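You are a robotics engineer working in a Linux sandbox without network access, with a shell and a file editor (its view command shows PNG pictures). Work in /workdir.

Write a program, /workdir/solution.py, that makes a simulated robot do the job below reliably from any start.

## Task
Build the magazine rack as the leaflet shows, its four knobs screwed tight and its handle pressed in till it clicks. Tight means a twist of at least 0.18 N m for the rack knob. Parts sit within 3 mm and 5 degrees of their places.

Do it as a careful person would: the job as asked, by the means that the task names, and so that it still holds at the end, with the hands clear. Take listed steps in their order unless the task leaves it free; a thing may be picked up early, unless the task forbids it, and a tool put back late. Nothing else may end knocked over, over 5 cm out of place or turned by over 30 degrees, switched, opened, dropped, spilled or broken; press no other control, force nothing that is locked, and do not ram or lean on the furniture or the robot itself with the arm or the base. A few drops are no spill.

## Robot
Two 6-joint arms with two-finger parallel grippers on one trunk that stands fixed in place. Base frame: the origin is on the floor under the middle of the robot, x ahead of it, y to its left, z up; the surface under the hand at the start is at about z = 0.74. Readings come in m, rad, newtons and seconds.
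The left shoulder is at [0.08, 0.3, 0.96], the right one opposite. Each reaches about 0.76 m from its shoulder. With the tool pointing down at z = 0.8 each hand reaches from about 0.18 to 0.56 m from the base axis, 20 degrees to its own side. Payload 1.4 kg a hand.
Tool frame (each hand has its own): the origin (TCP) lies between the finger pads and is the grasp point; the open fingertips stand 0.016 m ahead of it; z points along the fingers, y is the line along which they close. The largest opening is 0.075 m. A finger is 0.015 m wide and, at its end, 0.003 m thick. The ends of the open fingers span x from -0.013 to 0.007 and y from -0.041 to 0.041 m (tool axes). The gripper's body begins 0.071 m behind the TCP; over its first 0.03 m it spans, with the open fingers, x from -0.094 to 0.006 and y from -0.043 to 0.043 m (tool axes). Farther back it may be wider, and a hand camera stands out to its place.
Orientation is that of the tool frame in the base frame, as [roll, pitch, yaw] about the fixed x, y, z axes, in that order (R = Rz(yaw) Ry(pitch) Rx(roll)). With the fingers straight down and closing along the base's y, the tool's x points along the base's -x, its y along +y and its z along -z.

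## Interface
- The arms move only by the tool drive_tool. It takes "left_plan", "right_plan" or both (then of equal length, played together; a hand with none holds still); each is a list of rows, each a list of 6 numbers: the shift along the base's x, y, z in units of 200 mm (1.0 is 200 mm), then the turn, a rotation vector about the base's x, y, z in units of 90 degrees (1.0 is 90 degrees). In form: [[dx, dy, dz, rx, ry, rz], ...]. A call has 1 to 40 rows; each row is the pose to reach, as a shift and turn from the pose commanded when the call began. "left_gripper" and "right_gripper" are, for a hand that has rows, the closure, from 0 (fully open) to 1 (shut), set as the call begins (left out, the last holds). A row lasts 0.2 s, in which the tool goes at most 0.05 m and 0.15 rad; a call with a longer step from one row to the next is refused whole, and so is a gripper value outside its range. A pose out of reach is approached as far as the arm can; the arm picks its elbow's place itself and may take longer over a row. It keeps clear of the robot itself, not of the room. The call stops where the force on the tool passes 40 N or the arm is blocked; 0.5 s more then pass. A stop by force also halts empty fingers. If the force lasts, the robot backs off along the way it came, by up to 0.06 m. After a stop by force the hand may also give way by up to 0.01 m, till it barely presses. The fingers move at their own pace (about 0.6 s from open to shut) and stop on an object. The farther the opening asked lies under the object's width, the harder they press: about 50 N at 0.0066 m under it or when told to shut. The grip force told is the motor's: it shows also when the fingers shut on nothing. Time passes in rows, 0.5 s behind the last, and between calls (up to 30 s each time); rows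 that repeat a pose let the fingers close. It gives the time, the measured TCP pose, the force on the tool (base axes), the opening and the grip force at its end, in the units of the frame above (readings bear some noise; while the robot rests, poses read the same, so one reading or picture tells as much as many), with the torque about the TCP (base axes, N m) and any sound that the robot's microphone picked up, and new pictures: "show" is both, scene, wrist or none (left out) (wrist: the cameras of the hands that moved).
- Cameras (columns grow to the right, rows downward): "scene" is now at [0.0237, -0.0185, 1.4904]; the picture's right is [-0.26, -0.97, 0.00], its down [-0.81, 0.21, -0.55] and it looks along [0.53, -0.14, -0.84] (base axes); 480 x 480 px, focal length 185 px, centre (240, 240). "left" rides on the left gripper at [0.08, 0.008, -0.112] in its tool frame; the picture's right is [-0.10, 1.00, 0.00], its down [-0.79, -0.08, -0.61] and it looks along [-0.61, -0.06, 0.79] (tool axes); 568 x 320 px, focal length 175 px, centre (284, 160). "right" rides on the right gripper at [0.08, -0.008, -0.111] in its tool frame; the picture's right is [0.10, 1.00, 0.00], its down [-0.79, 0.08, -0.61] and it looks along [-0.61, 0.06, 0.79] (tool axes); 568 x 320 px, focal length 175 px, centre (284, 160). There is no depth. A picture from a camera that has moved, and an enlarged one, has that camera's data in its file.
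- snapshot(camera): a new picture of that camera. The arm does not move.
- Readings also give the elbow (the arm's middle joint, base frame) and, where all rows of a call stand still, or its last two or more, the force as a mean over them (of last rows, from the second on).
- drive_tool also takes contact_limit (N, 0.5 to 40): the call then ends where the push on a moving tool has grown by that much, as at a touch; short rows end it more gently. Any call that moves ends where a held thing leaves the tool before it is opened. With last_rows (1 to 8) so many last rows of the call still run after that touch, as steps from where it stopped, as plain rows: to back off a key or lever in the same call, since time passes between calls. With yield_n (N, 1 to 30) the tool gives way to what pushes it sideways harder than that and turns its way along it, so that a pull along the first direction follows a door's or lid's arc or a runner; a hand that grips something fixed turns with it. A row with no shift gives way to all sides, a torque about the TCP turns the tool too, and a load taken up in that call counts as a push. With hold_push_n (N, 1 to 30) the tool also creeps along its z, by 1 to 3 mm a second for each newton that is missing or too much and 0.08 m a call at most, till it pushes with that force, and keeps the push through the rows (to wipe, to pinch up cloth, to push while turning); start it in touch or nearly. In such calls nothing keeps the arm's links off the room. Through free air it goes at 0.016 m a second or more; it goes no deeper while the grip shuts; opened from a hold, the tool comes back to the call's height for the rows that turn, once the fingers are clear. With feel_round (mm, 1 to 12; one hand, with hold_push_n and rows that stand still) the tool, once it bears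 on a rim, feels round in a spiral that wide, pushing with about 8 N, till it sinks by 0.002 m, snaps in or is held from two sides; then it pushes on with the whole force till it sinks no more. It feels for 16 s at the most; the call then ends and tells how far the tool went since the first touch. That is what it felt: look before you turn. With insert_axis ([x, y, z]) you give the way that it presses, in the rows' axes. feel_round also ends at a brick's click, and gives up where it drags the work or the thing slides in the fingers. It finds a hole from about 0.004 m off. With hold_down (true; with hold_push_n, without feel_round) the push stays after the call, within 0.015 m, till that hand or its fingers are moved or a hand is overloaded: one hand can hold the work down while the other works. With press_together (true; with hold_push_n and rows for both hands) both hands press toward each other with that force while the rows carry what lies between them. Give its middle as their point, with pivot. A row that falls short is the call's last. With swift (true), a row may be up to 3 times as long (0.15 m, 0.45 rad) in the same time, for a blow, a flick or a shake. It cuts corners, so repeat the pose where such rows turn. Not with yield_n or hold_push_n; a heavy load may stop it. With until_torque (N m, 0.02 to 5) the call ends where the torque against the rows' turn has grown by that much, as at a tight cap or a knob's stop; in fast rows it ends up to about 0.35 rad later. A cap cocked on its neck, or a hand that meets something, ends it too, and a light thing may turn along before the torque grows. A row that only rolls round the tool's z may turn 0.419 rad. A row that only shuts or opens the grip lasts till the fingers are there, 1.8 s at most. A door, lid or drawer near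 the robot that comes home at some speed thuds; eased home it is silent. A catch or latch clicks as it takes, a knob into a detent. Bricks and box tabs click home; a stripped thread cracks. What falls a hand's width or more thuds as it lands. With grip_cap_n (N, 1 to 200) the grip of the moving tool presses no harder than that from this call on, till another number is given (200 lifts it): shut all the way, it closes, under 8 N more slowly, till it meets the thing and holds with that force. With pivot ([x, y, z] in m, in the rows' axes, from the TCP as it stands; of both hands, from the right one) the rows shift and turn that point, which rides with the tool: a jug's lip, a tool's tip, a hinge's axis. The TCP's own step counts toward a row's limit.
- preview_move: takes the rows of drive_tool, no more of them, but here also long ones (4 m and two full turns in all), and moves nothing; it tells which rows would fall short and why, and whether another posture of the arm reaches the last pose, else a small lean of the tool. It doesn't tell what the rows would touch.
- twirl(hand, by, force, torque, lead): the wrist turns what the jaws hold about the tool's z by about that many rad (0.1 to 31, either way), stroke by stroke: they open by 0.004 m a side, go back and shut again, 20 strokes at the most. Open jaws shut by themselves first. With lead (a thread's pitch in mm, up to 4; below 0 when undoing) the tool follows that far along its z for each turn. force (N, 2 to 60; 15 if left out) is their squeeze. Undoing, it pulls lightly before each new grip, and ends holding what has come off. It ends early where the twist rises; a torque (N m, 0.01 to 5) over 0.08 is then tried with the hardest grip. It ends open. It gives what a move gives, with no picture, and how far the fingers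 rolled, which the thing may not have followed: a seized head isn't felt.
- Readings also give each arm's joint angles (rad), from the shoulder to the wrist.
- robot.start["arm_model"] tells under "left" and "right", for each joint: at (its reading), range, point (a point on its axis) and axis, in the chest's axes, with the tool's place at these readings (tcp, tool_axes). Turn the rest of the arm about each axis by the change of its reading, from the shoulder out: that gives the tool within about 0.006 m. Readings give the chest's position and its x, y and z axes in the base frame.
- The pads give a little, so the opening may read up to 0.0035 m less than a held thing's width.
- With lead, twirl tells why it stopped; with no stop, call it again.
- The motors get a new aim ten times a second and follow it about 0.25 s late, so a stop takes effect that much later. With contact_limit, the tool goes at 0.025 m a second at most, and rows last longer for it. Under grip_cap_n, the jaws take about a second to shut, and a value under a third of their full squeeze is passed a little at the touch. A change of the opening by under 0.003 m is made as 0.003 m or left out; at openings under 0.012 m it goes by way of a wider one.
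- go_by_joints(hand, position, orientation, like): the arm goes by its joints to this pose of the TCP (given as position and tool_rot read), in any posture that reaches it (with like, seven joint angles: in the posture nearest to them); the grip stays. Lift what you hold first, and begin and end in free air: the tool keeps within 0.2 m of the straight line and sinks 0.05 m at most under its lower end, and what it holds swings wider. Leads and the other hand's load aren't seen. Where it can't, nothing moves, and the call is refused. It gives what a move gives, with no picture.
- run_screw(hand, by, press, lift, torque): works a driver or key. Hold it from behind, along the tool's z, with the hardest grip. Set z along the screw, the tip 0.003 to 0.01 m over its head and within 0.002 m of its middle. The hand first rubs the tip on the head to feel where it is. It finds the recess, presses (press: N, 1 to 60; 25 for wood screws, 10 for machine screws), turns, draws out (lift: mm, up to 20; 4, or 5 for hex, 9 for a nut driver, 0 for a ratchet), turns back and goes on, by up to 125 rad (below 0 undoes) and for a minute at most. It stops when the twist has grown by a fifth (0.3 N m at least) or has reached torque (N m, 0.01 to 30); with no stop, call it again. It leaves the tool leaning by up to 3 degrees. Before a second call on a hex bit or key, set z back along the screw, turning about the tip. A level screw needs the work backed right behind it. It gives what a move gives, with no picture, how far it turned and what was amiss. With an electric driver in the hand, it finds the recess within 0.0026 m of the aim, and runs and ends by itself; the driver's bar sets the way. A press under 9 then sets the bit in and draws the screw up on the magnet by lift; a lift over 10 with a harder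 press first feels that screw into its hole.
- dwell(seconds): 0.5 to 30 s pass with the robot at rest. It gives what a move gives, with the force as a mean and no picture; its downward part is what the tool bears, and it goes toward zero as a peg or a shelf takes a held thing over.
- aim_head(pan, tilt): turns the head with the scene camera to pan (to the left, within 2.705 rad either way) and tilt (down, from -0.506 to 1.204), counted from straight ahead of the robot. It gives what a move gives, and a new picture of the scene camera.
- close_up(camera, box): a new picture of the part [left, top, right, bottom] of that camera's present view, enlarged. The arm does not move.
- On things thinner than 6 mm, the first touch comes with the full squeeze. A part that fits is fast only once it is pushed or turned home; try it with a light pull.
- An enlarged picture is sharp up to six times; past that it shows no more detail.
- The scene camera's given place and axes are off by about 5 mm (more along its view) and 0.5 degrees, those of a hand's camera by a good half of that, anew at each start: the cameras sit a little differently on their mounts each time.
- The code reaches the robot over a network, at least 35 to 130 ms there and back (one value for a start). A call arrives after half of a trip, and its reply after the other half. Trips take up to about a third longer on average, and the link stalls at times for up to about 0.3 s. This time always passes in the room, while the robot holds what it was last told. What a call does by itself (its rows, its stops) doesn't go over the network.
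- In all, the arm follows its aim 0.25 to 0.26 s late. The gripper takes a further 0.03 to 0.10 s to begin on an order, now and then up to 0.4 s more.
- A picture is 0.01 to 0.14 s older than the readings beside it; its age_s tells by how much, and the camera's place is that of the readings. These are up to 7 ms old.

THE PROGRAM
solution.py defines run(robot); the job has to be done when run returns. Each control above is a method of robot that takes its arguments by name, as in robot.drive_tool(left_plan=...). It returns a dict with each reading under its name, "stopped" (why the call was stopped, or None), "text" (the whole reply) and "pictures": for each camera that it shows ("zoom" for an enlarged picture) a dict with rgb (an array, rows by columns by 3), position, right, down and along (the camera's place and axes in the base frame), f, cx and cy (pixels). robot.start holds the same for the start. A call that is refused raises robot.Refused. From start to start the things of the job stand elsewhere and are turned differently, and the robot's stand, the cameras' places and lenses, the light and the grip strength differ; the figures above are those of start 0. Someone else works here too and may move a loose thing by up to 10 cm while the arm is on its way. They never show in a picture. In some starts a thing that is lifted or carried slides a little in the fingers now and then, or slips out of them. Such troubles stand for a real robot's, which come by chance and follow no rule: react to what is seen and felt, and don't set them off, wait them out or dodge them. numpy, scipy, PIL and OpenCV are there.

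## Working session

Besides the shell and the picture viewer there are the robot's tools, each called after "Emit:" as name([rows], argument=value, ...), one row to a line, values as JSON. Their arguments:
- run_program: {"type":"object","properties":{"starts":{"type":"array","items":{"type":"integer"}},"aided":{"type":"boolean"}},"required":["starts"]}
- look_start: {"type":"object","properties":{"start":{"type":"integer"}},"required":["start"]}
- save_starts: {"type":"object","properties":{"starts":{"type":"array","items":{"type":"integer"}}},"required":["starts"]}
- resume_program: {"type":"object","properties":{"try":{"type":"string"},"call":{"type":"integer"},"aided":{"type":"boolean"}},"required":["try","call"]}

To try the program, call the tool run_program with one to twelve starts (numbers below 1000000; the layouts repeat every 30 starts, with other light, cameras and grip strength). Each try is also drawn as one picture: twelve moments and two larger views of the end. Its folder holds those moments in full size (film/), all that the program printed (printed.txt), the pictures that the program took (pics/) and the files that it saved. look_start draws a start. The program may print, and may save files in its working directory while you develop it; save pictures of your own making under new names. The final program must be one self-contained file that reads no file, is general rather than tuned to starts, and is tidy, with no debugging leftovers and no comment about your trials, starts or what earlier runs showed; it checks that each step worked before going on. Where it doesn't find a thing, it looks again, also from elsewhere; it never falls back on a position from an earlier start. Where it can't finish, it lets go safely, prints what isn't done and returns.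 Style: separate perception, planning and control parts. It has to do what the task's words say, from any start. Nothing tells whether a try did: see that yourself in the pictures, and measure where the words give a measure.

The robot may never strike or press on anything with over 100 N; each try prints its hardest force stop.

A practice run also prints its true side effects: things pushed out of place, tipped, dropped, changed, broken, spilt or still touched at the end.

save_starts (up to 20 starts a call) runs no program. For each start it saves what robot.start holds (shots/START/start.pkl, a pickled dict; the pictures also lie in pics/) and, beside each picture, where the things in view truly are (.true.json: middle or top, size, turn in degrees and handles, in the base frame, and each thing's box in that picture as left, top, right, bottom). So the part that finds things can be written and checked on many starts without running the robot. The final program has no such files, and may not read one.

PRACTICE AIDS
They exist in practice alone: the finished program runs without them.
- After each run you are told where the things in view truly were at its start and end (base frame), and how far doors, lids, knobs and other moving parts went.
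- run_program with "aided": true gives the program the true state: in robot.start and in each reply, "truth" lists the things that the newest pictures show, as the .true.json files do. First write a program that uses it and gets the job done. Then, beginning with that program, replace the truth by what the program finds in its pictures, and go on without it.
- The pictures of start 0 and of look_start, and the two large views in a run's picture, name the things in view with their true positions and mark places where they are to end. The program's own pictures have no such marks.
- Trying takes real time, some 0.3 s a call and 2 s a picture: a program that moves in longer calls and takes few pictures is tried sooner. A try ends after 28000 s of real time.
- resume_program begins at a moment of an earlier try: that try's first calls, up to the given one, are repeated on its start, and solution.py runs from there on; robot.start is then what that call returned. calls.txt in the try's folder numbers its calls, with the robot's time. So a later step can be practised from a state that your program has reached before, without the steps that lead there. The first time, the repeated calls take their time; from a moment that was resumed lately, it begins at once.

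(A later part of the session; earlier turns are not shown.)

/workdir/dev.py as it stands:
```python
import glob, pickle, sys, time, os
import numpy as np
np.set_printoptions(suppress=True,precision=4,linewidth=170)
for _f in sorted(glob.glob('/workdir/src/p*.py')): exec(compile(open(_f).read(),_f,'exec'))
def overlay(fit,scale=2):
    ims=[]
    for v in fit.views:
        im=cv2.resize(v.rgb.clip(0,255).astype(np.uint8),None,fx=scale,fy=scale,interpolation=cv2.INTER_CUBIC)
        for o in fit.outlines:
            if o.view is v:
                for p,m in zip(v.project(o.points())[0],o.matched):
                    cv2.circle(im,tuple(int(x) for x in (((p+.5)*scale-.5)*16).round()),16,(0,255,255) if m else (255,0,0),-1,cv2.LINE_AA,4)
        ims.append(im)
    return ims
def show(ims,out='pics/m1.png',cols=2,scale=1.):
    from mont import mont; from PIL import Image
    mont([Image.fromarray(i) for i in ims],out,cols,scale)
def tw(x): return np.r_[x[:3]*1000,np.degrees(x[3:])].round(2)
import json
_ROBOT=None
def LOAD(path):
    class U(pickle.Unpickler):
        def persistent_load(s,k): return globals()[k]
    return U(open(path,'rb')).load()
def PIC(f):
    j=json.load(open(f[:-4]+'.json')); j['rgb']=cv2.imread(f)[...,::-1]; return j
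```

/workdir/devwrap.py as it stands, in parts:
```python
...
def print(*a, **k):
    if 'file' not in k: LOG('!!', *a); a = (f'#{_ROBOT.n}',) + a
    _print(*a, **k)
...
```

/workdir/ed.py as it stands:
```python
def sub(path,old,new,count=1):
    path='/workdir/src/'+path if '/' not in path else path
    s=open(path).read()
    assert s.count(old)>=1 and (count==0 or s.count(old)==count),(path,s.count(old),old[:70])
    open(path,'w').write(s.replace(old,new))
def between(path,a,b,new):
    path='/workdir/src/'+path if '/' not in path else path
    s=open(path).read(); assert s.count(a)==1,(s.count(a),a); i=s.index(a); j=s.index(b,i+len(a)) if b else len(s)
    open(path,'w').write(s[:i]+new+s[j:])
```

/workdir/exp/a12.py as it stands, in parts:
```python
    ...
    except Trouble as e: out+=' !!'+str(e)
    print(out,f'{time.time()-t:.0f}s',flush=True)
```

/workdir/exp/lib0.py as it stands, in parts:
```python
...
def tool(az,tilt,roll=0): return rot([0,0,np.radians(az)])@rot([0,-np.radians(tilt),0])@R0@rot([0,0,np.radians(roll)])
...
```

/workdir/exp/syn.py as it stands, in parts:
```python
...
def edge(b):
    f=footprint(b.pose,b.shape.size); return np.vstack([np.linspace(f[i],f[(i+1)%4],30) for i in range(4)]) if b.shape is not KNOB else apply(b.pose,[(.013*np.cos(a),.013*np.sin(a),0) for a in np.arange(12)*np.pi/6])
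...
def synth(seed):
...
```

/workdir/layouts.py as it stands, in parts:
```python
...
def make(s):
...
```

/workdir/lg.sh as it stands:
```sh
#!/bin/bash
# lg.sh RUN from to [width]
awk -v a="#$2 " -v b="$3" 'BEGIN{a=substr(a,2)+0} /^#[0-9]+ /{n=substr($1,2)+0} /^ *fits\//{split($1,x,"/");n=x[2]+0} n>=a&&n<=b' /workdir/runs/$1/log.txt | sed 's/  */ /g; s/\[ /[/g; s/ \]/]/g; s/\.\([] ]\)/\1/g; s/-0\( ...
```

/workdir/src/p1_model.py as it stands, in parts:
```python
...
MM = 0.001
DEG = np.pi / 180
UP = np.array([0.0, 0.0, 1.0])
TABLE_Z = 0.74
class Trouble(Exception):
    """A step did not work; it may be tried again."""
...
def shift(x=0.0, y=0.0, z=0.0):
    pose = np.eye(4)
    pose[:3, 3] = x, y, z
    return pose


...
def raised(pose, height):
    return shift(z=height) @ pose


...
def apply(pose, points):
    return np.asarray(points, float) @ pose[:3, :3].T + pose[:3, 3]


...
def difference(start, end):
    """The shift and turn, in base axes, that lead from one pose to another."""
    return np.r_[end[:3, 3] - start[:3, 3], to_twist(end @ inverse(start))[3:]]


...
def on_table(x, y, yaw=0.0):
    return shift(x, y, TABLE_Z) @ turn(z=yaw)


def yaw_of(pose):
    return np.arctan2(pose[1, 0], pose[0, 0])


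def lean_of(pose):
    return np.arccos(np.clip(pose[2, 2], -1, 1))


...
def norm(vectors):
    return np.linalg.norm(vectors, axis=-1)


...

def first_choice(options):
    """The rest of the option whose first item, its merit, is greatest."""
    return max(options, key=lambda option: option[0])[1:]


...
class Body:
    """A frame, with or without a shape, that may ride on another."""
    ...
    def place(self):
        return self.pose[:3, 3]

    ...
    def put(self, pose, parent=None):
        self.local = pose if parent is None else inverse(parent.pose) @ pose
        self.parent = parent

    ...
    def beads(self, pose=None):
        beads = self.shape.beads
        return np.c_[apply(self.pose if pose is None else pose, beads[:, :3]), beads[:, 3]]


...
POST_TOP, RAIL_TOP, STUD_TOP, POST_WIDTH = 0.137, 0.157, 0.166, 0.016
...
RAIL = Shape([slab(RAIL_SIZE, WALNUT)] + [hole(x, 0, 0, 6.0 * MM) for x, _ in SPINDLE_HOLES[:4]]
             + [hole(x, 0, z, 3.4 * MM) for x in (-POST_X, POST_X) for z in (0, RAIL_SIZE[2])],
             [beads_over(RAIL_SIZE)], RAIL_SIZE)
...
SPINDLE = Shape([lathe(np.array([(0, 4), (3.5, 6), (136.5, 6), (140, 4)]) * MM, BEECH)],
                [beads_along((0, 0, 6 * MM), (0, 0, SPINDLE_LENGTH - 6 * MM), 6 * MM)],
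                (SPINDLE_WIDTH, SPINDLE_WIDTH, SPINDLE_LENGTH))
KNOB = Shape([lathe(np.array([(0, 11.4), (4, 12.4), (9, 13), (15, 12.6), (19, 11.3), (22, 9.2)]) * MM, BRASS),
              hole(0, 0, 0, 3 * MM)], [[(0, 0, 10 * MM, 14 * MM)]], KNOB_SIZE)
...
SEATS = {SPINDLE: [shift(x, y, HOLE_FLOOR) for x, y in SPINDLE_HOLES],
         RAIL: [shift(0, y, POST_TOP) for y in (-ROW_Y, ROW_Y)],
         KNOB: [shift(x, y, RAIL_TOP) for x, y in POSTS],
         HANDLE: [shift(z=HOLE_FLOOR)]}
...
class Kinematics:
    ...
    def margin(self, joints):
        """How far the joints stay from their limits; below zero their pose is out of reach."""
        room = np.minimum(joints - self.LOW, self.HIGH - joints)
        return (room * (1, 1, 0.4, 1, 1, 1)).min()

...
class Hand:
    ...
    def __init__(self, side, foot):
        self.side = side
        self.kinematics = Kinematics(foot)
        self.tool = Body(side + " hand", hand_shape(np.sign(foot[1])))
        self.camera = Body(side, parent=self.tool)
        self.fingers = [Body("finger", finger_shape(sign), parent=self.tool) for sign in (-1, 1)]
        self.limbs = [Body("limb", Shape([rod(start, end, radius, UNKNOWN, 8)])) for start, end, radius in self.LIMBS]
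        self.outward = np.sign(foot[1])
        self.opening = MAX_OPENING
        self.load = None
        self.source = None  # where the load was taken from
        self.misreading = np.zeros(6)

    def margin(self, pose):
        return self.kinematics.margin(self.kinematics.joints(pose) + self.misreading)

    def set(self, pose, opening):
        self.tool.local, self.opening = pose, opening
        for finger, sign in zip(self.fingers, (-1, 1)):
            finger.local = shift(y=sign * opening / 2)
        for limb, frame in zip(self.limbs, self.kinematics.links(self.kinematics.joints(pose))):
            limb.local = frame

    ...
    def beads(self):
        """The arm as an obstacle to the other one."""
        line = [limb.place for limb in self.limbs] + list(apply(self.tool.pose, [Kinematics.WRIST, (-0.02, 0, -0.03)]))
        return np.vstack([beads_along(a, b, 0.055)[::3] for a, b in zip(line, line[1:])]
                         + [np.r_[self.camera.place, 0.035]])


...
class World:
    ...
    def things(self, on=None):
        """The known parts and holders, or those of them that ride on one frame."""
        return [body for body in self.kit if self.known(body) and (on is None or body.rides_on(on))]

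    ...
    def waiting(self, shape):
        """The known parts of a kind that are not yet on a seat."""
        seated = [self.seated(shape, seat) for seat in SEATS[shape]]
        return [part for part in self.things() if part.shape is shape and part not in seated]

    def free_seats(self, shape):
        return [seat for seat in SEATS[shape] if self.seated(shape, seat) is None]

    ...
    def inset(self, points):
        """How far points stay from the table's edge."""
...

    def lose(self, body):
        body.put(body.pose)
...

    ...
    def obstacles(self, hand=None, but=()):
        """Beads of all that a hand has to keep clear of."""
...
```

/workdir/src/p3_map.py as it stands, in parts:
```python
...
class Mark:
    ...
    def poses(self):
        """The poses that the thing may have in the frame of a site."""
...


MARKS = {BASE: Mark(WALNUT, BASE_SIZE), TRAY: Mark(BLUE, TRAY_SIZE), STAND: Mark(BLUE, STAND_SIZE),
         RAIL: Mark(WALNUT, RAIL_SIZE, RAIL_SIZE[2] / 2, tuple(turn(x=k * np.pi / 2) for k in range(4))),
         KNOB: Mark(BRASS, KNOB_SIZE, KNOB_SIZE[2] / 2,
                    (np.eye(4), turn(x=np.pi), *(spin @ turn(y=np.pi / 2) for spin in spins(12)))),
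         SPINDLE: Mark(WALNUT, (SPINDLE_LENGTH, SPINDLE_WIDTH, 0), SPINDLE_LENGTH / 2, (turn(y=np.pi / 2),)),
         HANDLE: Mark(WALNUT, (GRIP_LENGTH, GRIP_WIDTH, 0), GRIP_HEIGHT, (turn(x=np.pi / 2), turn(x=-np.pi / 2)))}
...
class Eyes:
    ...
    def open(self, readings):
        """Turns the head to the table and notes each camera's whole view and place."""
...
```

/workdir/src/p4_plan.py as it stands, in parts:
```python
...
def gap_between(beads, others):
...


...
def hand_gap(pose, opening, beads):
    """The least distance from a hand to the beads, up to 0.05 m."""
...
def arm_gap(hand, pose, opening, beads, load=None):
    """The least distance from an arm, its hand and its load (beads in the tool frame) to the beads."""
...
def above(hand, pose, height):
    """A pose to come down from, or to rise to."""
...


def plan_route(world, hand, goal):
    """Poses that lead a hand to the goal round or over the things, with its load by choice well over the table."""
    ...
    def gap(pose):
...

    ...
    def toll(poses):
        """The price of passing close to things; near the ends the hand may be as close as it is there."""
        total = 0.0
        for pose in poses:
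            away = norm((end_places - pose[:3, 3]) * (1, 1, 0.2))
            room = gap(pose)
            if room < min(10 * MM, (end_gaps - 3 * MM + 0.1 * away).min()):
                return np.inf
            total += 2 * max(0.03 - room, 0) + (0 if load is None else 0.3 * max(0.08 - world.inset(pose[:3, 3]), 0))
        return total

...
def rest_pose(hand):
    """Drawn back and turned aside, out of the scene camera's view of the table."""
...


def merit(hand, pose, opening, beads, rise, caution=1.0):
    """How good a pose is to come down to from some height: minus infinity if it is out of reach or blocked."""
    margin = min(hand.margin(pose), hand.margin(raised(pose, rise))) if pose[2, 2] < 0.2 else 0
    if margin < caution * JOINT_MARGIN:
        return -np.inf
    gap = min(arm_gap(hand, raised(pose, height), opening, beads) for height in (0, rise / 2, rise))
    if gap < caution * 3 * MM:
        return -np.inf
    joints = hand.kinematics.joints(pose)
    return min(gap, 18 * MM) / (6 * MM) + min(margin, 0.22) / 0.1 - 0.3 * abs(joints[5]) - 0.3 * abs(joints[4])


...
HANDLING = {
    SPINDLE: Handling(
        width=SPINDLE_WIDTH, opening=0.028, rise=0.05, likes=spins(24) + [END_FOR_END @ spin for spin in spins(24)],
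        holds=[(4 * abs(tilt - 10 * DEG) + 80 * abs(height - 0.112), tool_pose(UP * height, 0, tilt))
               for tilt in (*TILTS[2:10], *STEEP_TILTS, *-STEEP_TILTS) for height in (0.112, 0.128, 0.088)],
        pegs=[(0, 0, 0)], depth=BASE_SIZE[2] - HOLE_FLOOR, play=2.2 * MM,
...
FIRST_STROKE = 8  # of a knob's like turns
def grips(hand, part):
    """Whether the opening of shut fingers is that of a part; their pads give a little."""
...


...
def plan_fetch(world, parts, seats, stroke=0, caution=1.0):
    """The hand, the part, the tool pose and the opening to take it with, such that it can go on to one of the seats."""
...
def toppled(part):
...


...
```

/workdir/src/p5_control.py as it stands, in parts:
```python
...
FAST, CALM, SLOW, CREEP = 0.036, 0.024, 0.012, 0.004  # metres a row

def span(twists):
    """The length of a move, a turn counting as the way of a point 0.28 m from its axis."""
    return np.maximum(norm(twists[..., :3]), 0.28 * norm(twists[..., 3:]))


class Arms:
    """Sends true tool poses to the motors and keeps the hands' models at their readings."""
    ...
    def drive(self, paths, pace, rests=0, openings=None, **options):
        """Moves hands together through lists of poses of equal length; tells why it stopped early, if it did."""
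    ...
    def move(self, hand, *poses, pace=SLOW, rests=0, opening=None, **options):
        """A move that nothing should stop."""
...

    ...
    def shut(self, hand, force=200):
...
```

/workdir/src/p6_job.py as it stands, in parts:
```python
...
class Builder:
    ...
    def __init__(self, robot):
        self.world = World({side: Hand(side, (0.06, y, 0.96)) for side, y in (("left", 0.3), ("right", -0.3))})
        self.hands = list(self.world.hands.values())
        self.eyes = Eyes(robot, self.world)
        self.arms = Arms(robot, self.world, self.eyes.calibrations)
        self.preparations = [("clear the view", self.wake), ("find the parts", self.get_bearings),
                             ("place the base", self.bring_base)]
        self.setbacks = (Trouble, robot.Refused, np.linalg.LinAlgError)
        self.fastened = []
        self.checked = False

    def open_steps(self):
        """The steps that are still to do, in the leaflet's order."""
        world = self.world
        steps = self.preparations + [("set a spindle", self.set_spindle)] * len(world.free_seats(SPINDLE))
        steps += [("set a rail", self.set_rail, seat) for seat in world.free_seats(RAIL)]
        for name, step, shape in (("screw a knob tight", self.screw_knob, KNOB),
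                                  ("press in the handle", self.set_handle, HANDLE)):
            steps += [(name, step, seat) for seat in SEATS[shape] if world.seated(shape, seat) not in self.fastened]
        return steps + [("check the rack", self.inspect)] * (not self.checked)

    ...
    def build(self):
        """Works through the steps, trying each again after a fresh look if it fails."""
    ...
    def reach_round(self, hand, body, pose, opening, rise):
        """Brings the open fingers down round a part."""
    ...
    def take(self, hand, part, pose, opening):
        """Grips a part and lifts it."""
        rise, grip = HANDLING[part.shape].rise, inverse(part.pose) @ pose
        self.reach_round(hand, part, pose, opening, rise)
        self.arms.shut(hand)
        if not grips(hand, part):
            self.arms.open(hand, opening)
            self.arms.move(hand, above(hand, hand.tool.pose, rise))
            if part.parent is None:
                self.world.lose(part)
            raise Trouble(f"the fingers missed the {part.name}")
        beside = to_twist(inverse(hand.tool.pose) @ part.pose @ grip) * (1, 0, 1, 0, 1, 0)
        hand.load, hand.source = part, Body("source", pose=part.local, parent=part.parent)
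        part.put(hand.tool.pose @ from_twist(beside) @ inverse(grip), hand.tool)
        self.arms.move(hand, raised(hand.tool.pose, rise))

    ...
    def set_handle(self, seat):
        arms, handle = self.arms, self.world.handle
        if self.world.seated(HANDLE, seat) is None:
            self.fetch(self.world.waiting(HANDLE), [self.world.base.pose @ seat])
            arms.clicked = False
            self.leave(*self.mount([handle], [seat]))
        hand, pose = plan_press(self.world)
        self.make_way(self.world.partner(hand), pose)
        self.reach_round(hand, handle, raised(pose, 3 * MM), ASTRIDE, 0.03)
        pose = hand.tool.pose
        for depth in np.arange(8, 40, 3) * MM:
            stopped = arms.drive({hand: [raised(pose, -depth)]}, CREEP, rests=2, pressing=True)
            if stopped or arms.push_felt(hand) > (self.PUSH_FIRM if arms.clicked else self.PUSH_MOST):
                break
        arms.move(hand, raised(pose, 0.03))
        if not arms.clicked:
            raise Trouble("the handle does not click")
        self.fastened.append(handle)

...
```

```bash
cd /workdir && cat > /tmp/t.py <<'EOF'
exec(open('/workdir/dev.py').read())
b=LOAD('runs/029_start105/state_559.pkl'); W=b.world
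seat=SEATS[KNOB][1]
h,p,pose,op=plan_fetch(W,W.waiting(KNOB),[W.base.pose@seat],FIRST_STROKE)
print(h.side,p.place,pose,op,h.opening)
for z in (0,.02,.04,.05,.06,.07,.09,.12,.16,.2,.25,.3):
    q=raised(pose,z); print(z,round(arm_gap(h,q,op,W.obstacles(but=[p]))*1000,1),round(arm_gap(h,q,h.opening,W.obstacles(h))*1000,1),h.margin(q).round(2))
print(W.handle.place,yaw_of(W.handle.pose)/DEG)
EOF
./py /tmp/t.py; ./lg.sh 029_start139 430 530 170 | grep -v "attempt\|fits/[0-9]*b" | grep -v "^ fits" | head -90
```

```text
#431 555s R 2r [-0.9 0.2 -5.9 0 0.3 0] p[558 -263.4 761.7] F[0.4 -0.9 1.7] T[0.0, 0.04, 0.02] w39.6 g0 
#432 556s R 2r [0.1 0.3 -0.9 0 0.2 0] p[558.6 -263.4 759.1] F[-7 -0.3 1.4] T[0.01, 0.0, 0.0] w39.6 g0 
#433 558s {right_gripper: 1.0} R 3r [0 0 0 0 0 0] p[558.8 -263.3 759.2] F[-0.7 0.3 1.9] T[0.01, 0.12, 0.01] w23.8 g57 
#434 559s R 5r [0 -0.2 50 0 -0.1 0] p[557.1 -262.8 803.3] F[0 0.3 -3] T[0.03, -0.07, 0.02] w23.8 g57 
#435 564s R 24r [-166.8 223 159.4 0.1 -4.9 67.4] p[571.9 -262 957.2] F[1 -0.1 -0.3] T[0.0, -0.02, -0.01] w0.0 g44 STOP row 7 (right hand): the held thing left the tool; t
!! Trouble while trying to set a rail: the rail slipped out of the fingers.
#436 568s L 20r [-325.3 215.4 6.1 -19.5 23.9 128] p[205.8 507.7 1041.5] F[2.3 2 1.8] T[0.04, -0.04, -0.03] w27.7 g0 
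#437 573s R 18r [-367.5 -247.2 83.5 0.4 3.4 -53.4] p[204.7 -510.7 1041.5] F[2 -3 1.8] T[0.0, -0.01, -0.03] w0.0 g44 
#442 584s L 24r [310.6 -587 -19.1 62.3 -8.5 -119] p[514.2 -79.7 1023.3] F[-6 7.3 -3.1] T[-0.09, 0.03, -0.03] w27.7 g0 
#443 585s L 5r [-56.8 -88.4 -10.2 3 -4 -10.7] p[457.1 -171.7 1013.2] F[-3.4 8.2 -2.4] T[-0.08, -0.03, -0.03] w27.7 g0 
#445 591s R 22r [427.6 56.6 -37.6 -56.8 -10.5 132.7] p[631.9 -451.1 1002.7] F[-2.6 1 0.4] T[0.0, 0.08, -0.01] w0.0 g44 
 truth rail at [577 -310 750] err [-1.4 2.2 0.9] yaw -3.2/-3.0 tilt 179.9/180
#458 609s L 24r [-171.4 678 39.5 -56.3 17 110.6] p[286.7 510.8 1052.2] F[2.1 2 1.9] T[0.07, -0.04, 0.02] w27.7 g0 
#459 611s L 5r [-81.8 -2.7 -8.4 -7.4 -3.2 20.2] p[204.1 506.9 1043.1] F[-1.8 -1.4 -2] T[0.05, -0.03, 0.0] w27.7 g0 
#460 616s R 22r [-428.1 -57.8 36.4 55.7 10.6 -132.4] p[204.9 -512.1 1041.2] F[1.5 -2.2 1.9] T[-0.01, -0.03, 0.02] w0.0 g44 
== checkpoint find a rail call 460 t=616
#461 619s {right_gripper: 0.53} R 1r [0 0 0 0 0 0] p[204.9 -510.7 1040.2] F[0.6 -1.6 1.3] T[0.05, -0.01, 0.05] w35.0 g0 
#462 624s R 19r [368.2 202.1 -231.6 -4.9 -9 51.3] p[571.8 -308.1 809] F[-4.8 0 0.9] T[0.01, 0.05, 0.03] w35.0 g0 
#465 626s R 5r [1.8 -0.3 -44.4 0.4 -0.3 -0.4] p[574.3 -307.8 766.2] F[-1.4 0.8 1.6] T[0.01, 0.03, 0.02] w35.0 g0 
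#468 628s R 2r [-1.4 0 -5.7 -0.1 0.2 -0.1] p[572.5 -307.8 760.2] F[-0.2 -0.7 2.5] T[-0.01, 0.08, 0.07] w35.0 g0 
#469 630s {right_gripper: 1.0} R 3r [0 0 0 0 0 0] p[572.4 -308.1 759.9] F[1.4 -0.3 1.7] T[0.03, 0.18, 0.02] w23.4 g56 
#470 631s R 5r [-0.4 0 50.3 0.1 0 -0.1] p[570 -309.1 806] F[1.2 0.7 -2.9] T[0.01, -0.04, 0.04] w23.4 g57 
#471 635s R 16r [0.1 7.6 -27 -61.9 3.2 -0.2] p[572 -300.4 778.7] F[-4.4 -2.7 1.8] T[0.05, 0.06, 0.03] w23.4 g57 
#473 638s {contact_limit: 15} R 7r [-0.2 -2.7 -27.3 0 0.2 -0.3] p[572.9 -303.9 759.8] F[-3.9 0.5 5.8] T[0.01, 0.06, -0.05] w23.4 g57 
 touch [2 0.3 1.7 -1.4 -0.6 0.2]
#475 639s R 2r [1.5 -1 14.8 -1.3 -0.5 0] p[573.5 -304.4 766.3] F[6.4 2.9 -5.3] T[-0.01, -0.04, -0.03] w23.4 g57 
#476 640s R 1r [0.3 0 -0.7 0 -0.1 0] p[573.1 -304.6 766.6] F[4.9 3.1 -3.8] T[0.0, 0.0, -0.01] w23.4 g57 
#477 641s {right_gripper: 0.47} R 1r [0 0 0 0 0 0] p[572.5 -305.8 768.7] F[0.6 0.3 1] T[-0.04, -0.03, 0.0] w40.3 g0 
#478 643s R 7r [-11.9 19.6 60.6 -0.3 -0.2 0] p[561.4 -284.5 826.2] F[-2.7 -1.5 -0.6] T[0.09, 0.04, 0.07] w40.3 g0 
== checkpoint turn a rail up call 478 t=643
#479 649s R 22r [-357.6 -224.6 212 62.9 -23.1 -51] p[204.8 -510.9 1040.9] F[1 -2.5 1.6] T[-0.03, 0.0, 0.05] w40.3 g0 
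#482 659s L 24r [359.5 -552.6 -17.3 61 -10.7 -125.2] p[563.3 -46.5 1027.7] F[-7.2 6.9 -3.5] T[-0.09, -0.03, -0.01] w27.7 g0 
#483 661s L 6r [-62.5 -123 -14.1 4.1 -5.6 -15.1] p[500.9 -168.6 1013.6] F[-5.3 7.4 -2.1] T[-0.08, 0.03, 0.01] w27.7 g0 
#485 667s R 22r [428.2 57.1 -38.7 -56.1 -10.5 132.8] p[630.7 -450.3 1003.3] F[-3.3 2 -0.6] T[-0.01, 0.04, -0.01] w40.3 g0 
 truth rail at [578 -305 752] err [-3.1 3.2 2.3] yaw -2.1/-2.0 tilt 90.0/90
#492 680s L 24r [-190.3 676.3 40.8 -53.2 21.5 114.6] p[313.3 507.4 1052.4] F[-2.7 -1.8 -3.2] T[0.05, 0.0, -0.01] w27.7 g0 
#493 681s L 6r [-106.1 -1.1 -10.7 -9.2 -2.6 26.8] p[205.9 508.1 1041.7] F[0.6 1.9 1.5] T[0.06, 0.03, -0.01] w27.7 g0 
#494 687s R 22r [-427.1 -58.4 37.2 55.3 10.4 -132.2] p[206.9 -512.9 1039.6] F[1.3 -1.9 1.8] T[0.01, -0.04, 0.02] w40.3 g0 
== checkpoint find a rail call 494 t=687
#495 688s {right_gripper: 0.53} R 1r [0 0 0 0 0 0] p[207 -511.8 1038.9] F[-1.2 -0.1 -0.7] T[-0.04, -0.01, -0.01] w35.3 g0 
#496 694s R 19r [367.1 209.1 -226.9 0.2 -0.1 52.7] p[569.7 -301 815.1] F[-6.3 0.1 -0.4] T[0.03, -0.01, 0.0] w35.3 g0 
#499 695s R 2r [2.2 -2.4 -0.7 0 -0.3 -0.4] p[572.8 -304.2 812.8] F[-6.3 0.1 -0.2] T[0.03, 0.03, 0.01] w35.3 g0 
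#500 697s R 5r [0.6 0 -45.1 0 -0.1 0] p[575.1 -305 768.1] F[-8.2 0.1 2] T[0.0, 0.0, 0.03] w35.3 g0 
#503 699s R 2r [-0.3 -0.5 -4.8 -0.2 0 -0.1] p[574.7 -304.4 764.4] F[-0.5 -0.6 2.5] T[0.02, 0.06, 0.0] w35.3 g0 
#504 700s R 2r [-0.2 -0.3 -0.6 0.1 0 0] p[574.4 -305 763.2] F[-0.8 0.4 2.2] T[0.02, 0.03, 0.02] w35.3 g0 
#505 701s {right_gripper: 1.0} R 3r [0 0 0 0 0 0] p[574.1 -304.8 761.6] F[-4.8 0.1 0.8] T[0.02, -0.02, 0.01] w19.1 g57 
#506 703s R 5r [-0.3 0.1 49.3 0 -0.1 0] p[573.5 -304.5 806.5] F[0.9 0.8 -3.9] T[0.04, 0.02, 0.03] w19.1 g57 
#507 708s R 18r [-50.1 5.7 -29.9 -61.7 1.8 -0.3] p[524.8 -296.2 778.9] F[-4.4 -3.4 0.8] T[0.05, 0.07, 0.0] w19.1 g57 
#509 710s {contact_limit: 15} R 7r [-1.7 1 -27.9 -0.1 0.6 0.3] p[523.9 -298.9 757.8] F[0.1 0.8 4.4] T[0.1, 0.07, -0.04] w19.1 g56 
 touch [2.1 -2.1 1.1 -1 -0.3 0.3]
#511 712s R 2r [1.4 -2.9 14.2 -1.1 -0.3 0.1] p[524 -301.1 764] F[4.1 4.1 -3.6] T[-0.11, 0.0, -0.02] w19.1 g57 
#512 712s R 1r [0.1 -0.7 -0.8 -0.1 -0.1 0] p[524.3 -301.1 763.1] F[2.8 2.7 -2.7] T[-0.03, 0.04, 0.03] w19.1 g57 
#513 713s {right_gripper: 0.47} R 1r [0 0 0 0 0 0] p[523.7 -303.4 768.4] F[1.8 2 -0.1] T[0.08, -0.05, 0.02] w40.3 g0 
#514 716s R 7r [-7.9 21.5 60.1 0 0 0.1] p[517.1 -281.2 825.7] F[6.2 3.8 -2.7] T[-0.04, 0.02, -0.03] w40.3 g0 
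== checkpoint turn a rail up call 514 t=716
!! Trouble while trying to find a rail: the right hand has no clear way.
#515 718s R 5r [0.2 0.1 49.7 0.1 0 0] p[515.9 -281.4 874.8] F[2.6 0.6 -1.7] T[-0.05, -0.06, 0.02] w40.3 g0 
#516 724s R 19r [-312.2 -227.8 163.3 58.9 -30.2 -47] p[202.4 -508 1040.3] F[1.5 -1.2 2.9] T[0.0, 0.06, -0.04] w40.3 g0 
#521 734s L 24r [436.6 -517.1 0.3 67.5 -34.3 -136.2] p[643.1 -9.9 1038.8] F[6.1 -4.4 2.5] T[0.04, 0.07, -0.03] w27.7 g0 
#522 736s L 7r [-60.4 -167.7 -8.4 3.7 -12.9 -20.9] p[581.8 -176.9 1034.1] F[-2.5 1.7 0.2] T[0.01, 0.03, 0.02] w27.7 g0 
#524 742s R 22r [426.1 64.9 -48.3 -45.5 -7.4 138.3] p[632.5 -442.7 991.5] F[-0.5 0.9 0.1] T[-0.01, -0.01, -0.07] w40.3 g0 
 truth rail at [526 -301 750] err [-1.5 2.5 0.1] yaw -1.4/-1.0 tilt 0.1/0Traceback (most recent call last):
  File "/tmp/t.py", line 2, in <module>
    b=LOAD('runs/029_start105/state_559.pkl'); W=b.world
  File "<string>", line 24, in LOAD
AttributeError: Can't get attribute 'Refused' on <module '__main__' from '/tmp/t.py'>
```

```bash
cd /workdir && echo 'class Refused(Exception): pass' >> dev.py && ./py /tmp/t.py
```

```text
right [ 0.421  -0.4338  0.7399] [[-0.0187  0.9998  0.0033  0.421 ]
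 [ 0.9845  0.019  -0.1743 -0.4323]
 [-0.1744 -0.     -0.9847  0.7608]
 [ 0.      0.      0.      1.    ]] 0.042 0.0424
0 18.4 7.2 0.5
0.02 21.9 7.2 0.5
0.04 17.7 17.7 0.51
0.05 7.9 7.9 0.52
0.06 -2.0 -2.0 0.52
0.07 -11.8 -11.8 0.53
0.09 -21.5 -21.5 0.54
0.12 5.0 5.0 0.51
0.16 23.8 23.6 0.43
0.2 29.2 29.1 0.28
0.25 41.7 41.7 0.06
0.3 50.0 50.0 -0.21
[ 0.4602 -0.3686  0.746 ] -11.235236113844957
```

```bash
cd /workdir && cat > /tmp/e.py <<'EOF'
import sys; sys.path.insert(0,'/workdir')
from ed import *
span='''def span(twists):
    """The length of a move, a turn counting as the way of a point 0.28 m from its axis."""
    return np.maximum(norm(twists[..., :3]), 0.28 * norm(twists[..., 3:]))


'''
sub('p5_control.py',span,'')
sub('p1_model.py','def first_choice(',span+'def first_choice(')
sub('p1_model.py',"""        self.misreading = np.zeros(6)
""","""        self.tried = []  # the poses at which it has failed to take a part since it last took one
        self.misreading = np.zeros(6)
""")
sub('p4_plan.py',"""    if gap < caution * 3 * MM:
        return -np.inf
    joints = hand.kinematics.joints(pose)
    return min(gap, 18 * MM) / (6 * MM) + min(margin, 0.22) / 0.1 - 0.3 * abs(joints[5]) - 0.3 * abs(joints[4])
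""","""    if gap < caution * 3 * MM or roofed(raised(pose, rise), opening, beads):
        return -np.inf
    wrist = abs(hand.kinematics.joints(pose)[4:]).sum()
    failures = sum(span(difference(pose, other)) < 0.15 for other in hand.tried)
    return min(gap, 18 * MM) / (6 * MM) + min(margin, 0.22) / 0.1 - 0.3 * wrist - 0.5 * failures ** 2
""")
sub('p4_plan.py','''def merit(hand''','''def roofed(pose, opening, beads):
    """Whether a hand at a pose has something over it."""
    high = beads[beads[:, 2] > pose[2, 3]]
    return hand_gap(pose, opening, np.vstack([high - (0, 0, drop, 0) for drop in np.arange(0.03, 0.2, 0.03)])) < 0


def merit(hand''')
sub('p6_job.py',"""        self.reach_round(hand, part, pose, opening, rise)
        self.arms.shut(hand)
""","""        hand.tried.append(pose)
        self.reach_round(hand, part, pose, opening, rise)
        self.arms.shut(hand)
""")
sub('p6_job.py',"""        hand.load, hand.source = part, Body("source", pose=part.local, parent=part.parent)
""","""        hand.load, hand.source, hand.tried = part, Body("source", pose=part.local, parent=part.parent), []
""")
sub('p6_job.py',"""        arms.move(hand, raised(pose, 0.03))
        if not arms.clicked""","""        arms.drive({hand: [raised(pose, 0.01)]}, SLOW)  # this may stop as the grip leaves the fingertips
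        arms.move(hand, raised(pose, 0.03))
        if not arms.clicked""")
EOF
./py /tmp/e.py; sed -i 's/^b=LOAD(\(.*\)); W=b.world/b=LOAD(\1); W=b.world\nfor h in b.hands: h.tried=[]/' /tmp/t.py; echo 'print(len(plan_route(W,h,above(h,pose,.04))))
b=LOAD("runs/029_start139/state_514.pkl"); W=b.world; h=b.hands[1]; pose=h.tool.pose; print(pose)
for z in (0,.01,.02,.03,.05,.07,.09,.12,.17,.23):
    q=raised(pose,z); l=leaned_into_reach(h,q); print(z,round(arm_gap(h,q,h.opening,W.obstacles(h))*1000,1),h.margin(q).round(2),None if l is None else (tw(difference(q,l)),round(arm_gap(h,l,h.opening,W.obstacles(h))*1000,1)))
' >> /tmp/t.py; ./py /tmp/t.py
```

```text
right [ 0.421  -0.4338  0.7399] [[-0.9707  0.2405 -0.      0.421 ]
 [ 0.2405  0.9707 -0.0007 -0.4338]
 [-0.0002 -0.0007 -1.      0.7599]
 [ 0.      0.      0.      1.    ]] 0.042 0.0424
0 8.0 7.2 0.49
0.02 13.2 7.2 0.48
0.04 16.7 16.5 0.47
0.05 18.2 18.2 0.47
0.06 20.5 20.3 0.46
0.07 23.1 23.1 0.45
0.09 16.7 16.7 0.44
0.12 7.1 6.9 0.41
0.16 9.0 8.8 0.29
0.2 24.3 24.1 0.13
0.25 34.4 34.2 -0.12
0.3 50.0 50.0 -0.46
[ 0.4602 -0.3686  0.746 ] -11.235236113844957
36
[[-0.9459  0.0304  0.3231  0.5163]
 [-0.2783  0.4364 -0.8557 -0.2773]
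 [-0.167  -0.8993 -0.4043  0.8268]
 [ 0.      0.      0.      1.    ]]
0 12.0 0.35 (array([ 0.,  0.,  0., -0.,  0., -0.]), np.float64(12.0))
0.01 7.9 0.35 (array([ 0.,  0.,  0., -0.,  0., -0.]), np.float64(7.9))
0.02 5.4 0.34 (array([ 0.,  0.,  0., -0.,  0., -0.]), np.float64(5.4))
0.03 8.1 0.34 (array([ 0.,  0.,  0., -0.,  0., -0.]), np.float64(8.1))
0.05 21.6 0.33 (array([ 0.,  0.,  0., -0.,  0., -0.]), np.float64(21.6))
0.07 34.0 0.32 (array([ 0.,  0.,  0., -0.,  0., -0.]), np.float64(34.0))
0.09 40.6 0.31 (array([ 0.,  0.,  0., -0.,  0., -0.]), np.float64(40.6))
0.12 50.0 0.28 (array([ 0.,  0.,  0., -0.,  0., -0.]), np.float64(50.0))
0.17 50.0 0.12 (array([ 0.,  0.,  0., -0.,  0., -0.]), np.float64(50.0))
0.23 50.0 -0.28 (array([ 0.  ,  0.  ,  0.  ,  0.5 , -9.99, -0.  ]), np.float64(50.0))
```

```bash
cd /workdir && cat > /tmp/e.py <<'EOF'
import sys; sys.path.insert(0,'/workdir')
from ed import *
sub('p4_plan.py',"""            room = gap(pose)
            if room < min(10 * MM, (end_gaps - 3 * MM + 0.1 * away).min()):
                return np.inf
            total += 2 * max(0.03 - room, 0) + (0 if load is None else 0.3 * max(0.08 - world.inset(pose[:3, 3]), 0))
""","""            room, allowed = gap(pose), (end_gaps - 3 * MM + 0.1 * away).min()
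            if room < min(4 * MM, allowed):
                return np.inf
            total += 2 * max(0.03 - room, 0) + 500 * max(min(10 * MM, allowed) - room, 0)
            total += 0 if load is None else 0.3 * max(0.08 - world.inset(pose[:3, 3]), 0)
""")
sub('p4_plan.py','''def roofed(pose, opening, beads):
    """Whether a hand at a pose has something over it."""
    high = beads[beads[:, 2] > pose[2, 3]]
    return hand_gap(pose, opening, np.vstack([high - (0, 0, drop, 0) for drop in np.arange(0.03, 0.2, 0.03)])) < 0
''','''def overhead_gap(pose, opening, beads):
    """The least distance from a hand to the beads as it goes straight up from a pose."""
    high = beads[beads[:, 2] > pose[2, 3]]
    return hand_gap(pose, opening, np.vstack([high - (0, 0, drop, 0) for drop in np.arange(0.03, 0.2, 0.03)]))
''')
sub('p4_plan.py',"roofed(raised(pose, rise), opening, beads):","overhead_gap(raised(pose, rise), opening, beads) < caution * 5 * MM:")
EOF
./py /tmp/e.py; cat > /tmp/t.py <<'EOF'
exec(open('/workdir/dev.py').read())
b=LOAD('runs/029_start105/state_559.pkl'); W=b.world
for h in b.hands: h.tried=[]
seat=SEATS[KNOB][1]
for i in range(5):
    t=time.time()
    h,p,pose,op=plan_fetch(W,W.waiting(KNOB),[W.base.pose@seat],FIRST_STROKE)
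    r=plan_route(W,h,above(h,pose,.04))
    print(h.side,p.place,round(yaw_of(pose)/DEG),round(lean_of(pose)/DEG),len(r),min(arm_gap(h,q,op,W.obstacles(h)) for q in r),time.time()-t); h.tried.append(pose)
b=LOAD("runs/029_start139/state_514.pkl"); W=b.world; h=b.hands[1];t=time.time()
r=plan_route(W,h,rest_pose(h));print(len(r),min(arm_gap(h,q,op,W.obstacles(h)) for q in r),time.time()-t)
EOF
./py /tmp/t.py
```

```text
right [ 0.421  -0.4338  0.7399] 166 180 36 0.016745640437522896 2.319856643676758
right [ 0.421  -0.4338  0.7399] 166 180 36 0.016745640437522896 3.014869451522827
right [ 0.421  -0.4338  0.7399] -104 150 37 0.019997341317270725 3.6520535945892334
left [0.3288 0.2098 0.74  ] 105 145 44 0.02000000000000003 2.7848777770996094
right [ 0.421  -0.4338  0.7399] -104 150 37 0.019997341317270725 3.1081299781799316
72 0.006388403005431465 1.483074426651001
```

```bash
cd /workdir && cat exp/layouts.py 2>/dev/null || find . -name layouts.py | xargs cat; cat py
```

```text
from dev import *
from lay import things
def make(s):
    W=World({h:Hand(h,[.06,y,.96]) for h,y in(('left',.3),('right',-.3))});T=things(s)
    for h in W.hands.values(): h.camera.local=shift(.08,0,-.11);h.set(rest_pose(h),.04)
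    P=lambda t:on_table(*t['centre'][:2],t['yaw']*DEG);G=lambda n:[t for t in T if t['name']==n]
    W.base.put(P(G('magazine rack base')[0]));W.stand.put(P(G('rack handle')[0]))
    for b,t in zip(W.rails+W.knobs,G('rack rail')+G('rack knob')): b.put(P(t))
    sp=G('spindle');R=turn(z=sp[0]['yaw']*DEG);X=apply(inverse(R),[t['centre'] for t in sp]);c=apply(R,(X.min(0)+X.max(0))/2);W.tray.put(on_table(*c[:2],sp[0]['yaw']*DEG))
    p=pickle.load(open(f'shots/{s}/start.pkl','rb'))['pictures']['scene'];top=TopView([View(p,Body('s',pose=camera_pose(p)))],0)
    W.table.local,W.table.shape=find_table(top);W.leaflet.local,W.leaflet.shape=find_leaflet(top,W.table);W.missing=[]
    return W
def draw(W,im=None,col=None):
    if im is None: im=np.full((300,480,3),255,np.uint8)
    for b in W.things()+[W.table]:
        poly(im,footprint(b.pose,b.shape.size),col or (0,0,0))
    poly(im,apply(W.leaflet.pose,W.leaflet.shape.solids[0].corners[[0,2,6,4]]),(150,150,150))
    return im
def poly(im,X,col): cv2.polylines(im,[np.c_[240-X[:,1]*350,360-X[:,0]*350].astype(np.int32)],True,col,1)
#!/bin/bash
PYTHONPATH=/workdir:$PYTHONPATH OMP_NUM_THREADS=1 OPENBLAS_NUM_THREADS=1 exec python3 "$@"
```

```bash
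cd /workdir && cat > exp/dry.py <<'EOF'
"""Kinematic dry run of the whole job with perfect sensing: finds planning dead ends."""
import sys; sys.path.insert(0,"exp"); from syn import *
import dev, types
dev.LOG=dev.CHECK=dev.STEP=lambda *a:None; dev.TW=lambda x:0
class R: Refused=dev.Refused
class DArms(Arms):
    def __init__(s,b): s.b,s.world,s.clicked,s.shutd,s.tight=b,b.world,True,{},.05
    def drive(s,paths,pace,rests=0,openings=None,**o):
        s.clicked=True
        for h,p in paths.items():
            if h.margin(p[-1])<-.02: s.b.note(f'<reach {h.margin(p[-1]):.2f}>')
            h.set(p[-1],(openings or {}).get(h,h.opening))
    def travel(s,h,goal,opening=None):
        r=plan_route(s.world,h,goal); b=s.b
        if h.load is not None and h.load.shape in (KNOB,RAIL) and b.drops and b.r.random()<.12:
            b.drops-=1; h.set(r[b.r.integers(len(r))],0); p=h.load; h.load=None; s.world.lose(p); b.scatter(p,.06,True)
            raise Trouble('slip')
        s.move(h,*r)
        if opening: s.open(h,opening)
    def open(s,h,o): h.set(h.tool.pose,o); s.shutd[h]=False
    def shut(s,h,force=200):
        p=min([p for p in s.world.things() if p.shape in HANDLING],key=lambda p:norm(p.beads()[:,:3]-h.tool.place).min()); s.shutd[h]=True
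        h.set(h.tool.pose,POST_WIDTH if force==30 else HANDLING[p.shape].width-MM)
        if force!=30 and not grips(h,p): h.set(h.tool.pose,.019)
    def squeezes(s,h): return s.shutd.get(h)
    def push_felt(s,h): return 30
class DEyes:
    scene=None
    def __init__(s,b): s.b=b
    def look(s,*a,**k): pass
    sight=verify=look
    def locate(s,b): return True
    def survey(s,u):
        for p in s.b.true:
            if p not in s.b.world.missing: s.b.world.lose(p)
    def spot(s,p,c): return [shift(*apply(s.b.true[p],UP*.01))]
    def examine(s,p,site): p.put(s.b.true.pop(p)); s.b.world.missing.remove(p); return True
    def watch(s,h,p):
        b=s.b
        if p.parent is None and p.shape in (KNOB,RAIL) and b.moves and b.r.random()<.15 and not toppled(p) and h.tool.place[2]>.785:
            b.moves-=1; b.scatter(p,.1,False); raise Trouble('moved')
class Dry(Builder):
    def __init__(s,seed):
        s.r=np.random.default_rng(seed); s.world=make(seed%20) if seed%3 else synth(seed); s.hands=list(s.world.hands.values())
        s.eyes,s.arms=DEyes(s),DArms(s); s.preparations=[("place the base",s.bring_base)]; s.setbacks=(Trouble,); s.fastened=[]; s.checked=False
        s.true={}; s.moves=3; s.drops=1; s.out=''
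    def note(s,t): s.out+=' '+t
    def scatter(s,p,d,fall):
        W=s.world; others=[o for o in W.things() if o.parent is None and o is not p]
        while True:
            a=s.r.random()*6.28; q=Body('q',p.shape,on_table(*(p.place[:2]+d*s.r.random()**.5*np.r_[np.cos(a),np.sin(a)]),yaw_of(p.pose)+s.r.normal()*(d*2)))
            if W.inset(edge(q)).min()>.01 and all(gap(q,o)>.008 for o in others) and gap_between(q.beads(),W.leaflet.beads())>.008 and q.place[0]<W.leaflet.place[0]: break
            d*=1.003
        pose=q.pose
        if fall and s.r.random()<.4:
            m=MARKS[p.shape]; pose=q.pose@m.poses()[s.r.integers(1,len(m.attitudes))]; pose=raised(pose,TABLE_Z-apply(pose,p.shape.corners)[:,2].min())
        s.true[p]=pose; s.note(f'{p.name}{(pose[:2,3]*1000).round().astype(int)}@{lean_of(pose)/DEG:.0f}')
    def set_spindle(s):
        if FULL: return super().set_spindle()
        W=s.world; W.waiting(SPINDLE)[0].put(W.base.pose@W.free_seats(SPINDLE)[0],W.base)
    def run_down(s,h,k,st): s.arms.move(h,k.pose@st[0])
    def tighten(s,h,k,st): s.arms.move(h,k.pose@st[s.r.integers(len(st))]); k.local[2,3]=RAIL_TOP
    def give_up(s):
        s.note('!!GAVE UP'); 
        ids={id(v):k for k,v in vars(dev).items() if isinstance(v,Shape)}
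        class P(pickle.Pickler):
            def persistent_id(x,o): return ids.get(id(o))
        P(open(f'/tmp/dry_{seed}.pkl','wb')).dump(s.world)
if __name__=='__main__':
  for seed in (range(int(sys.argv[1]),int(sys.argv[2])) if sys.argv[1]!='=' else map(int,sys.argv[2:])):
    FULL=seed%6==0
    t=time.time(); b=Dry(seed); dev.print=lambda m:b.note('['+m.replace('Trouble while trying to ','').replace('screw a knob tight','kn').replace('place the base','base')[:-1]+']') if not m.endswith('moved.') else None
    b.build(); print(seed,f'{time.time()-t:.0f}s',b.out,flush=True)
EOF
timeout 500 ./py exp/dry.py 0 3
```

```text
0 96s  knob[ 410 -201]@0 [base: slip] rail[ 585 -285]@0 rail[ 458 -337]@0 knob[436 189]@0
1 75s  rail[ 467 -187]@0 knob[ 417 -535]@0
2 69s  knob[ 271 -395]@0 knob[382  48]@0 rail[ 469 -135]@0 [set a rail: slip]
```

```bash
cd /workdir && (./py exp/dry.py 3 35 > /tmp/d1.txt 2>&1 & ./py exp/dry.py 35 67 > /tmp/d2.txt 2>&1; wait)
```

```text
(no output)
```

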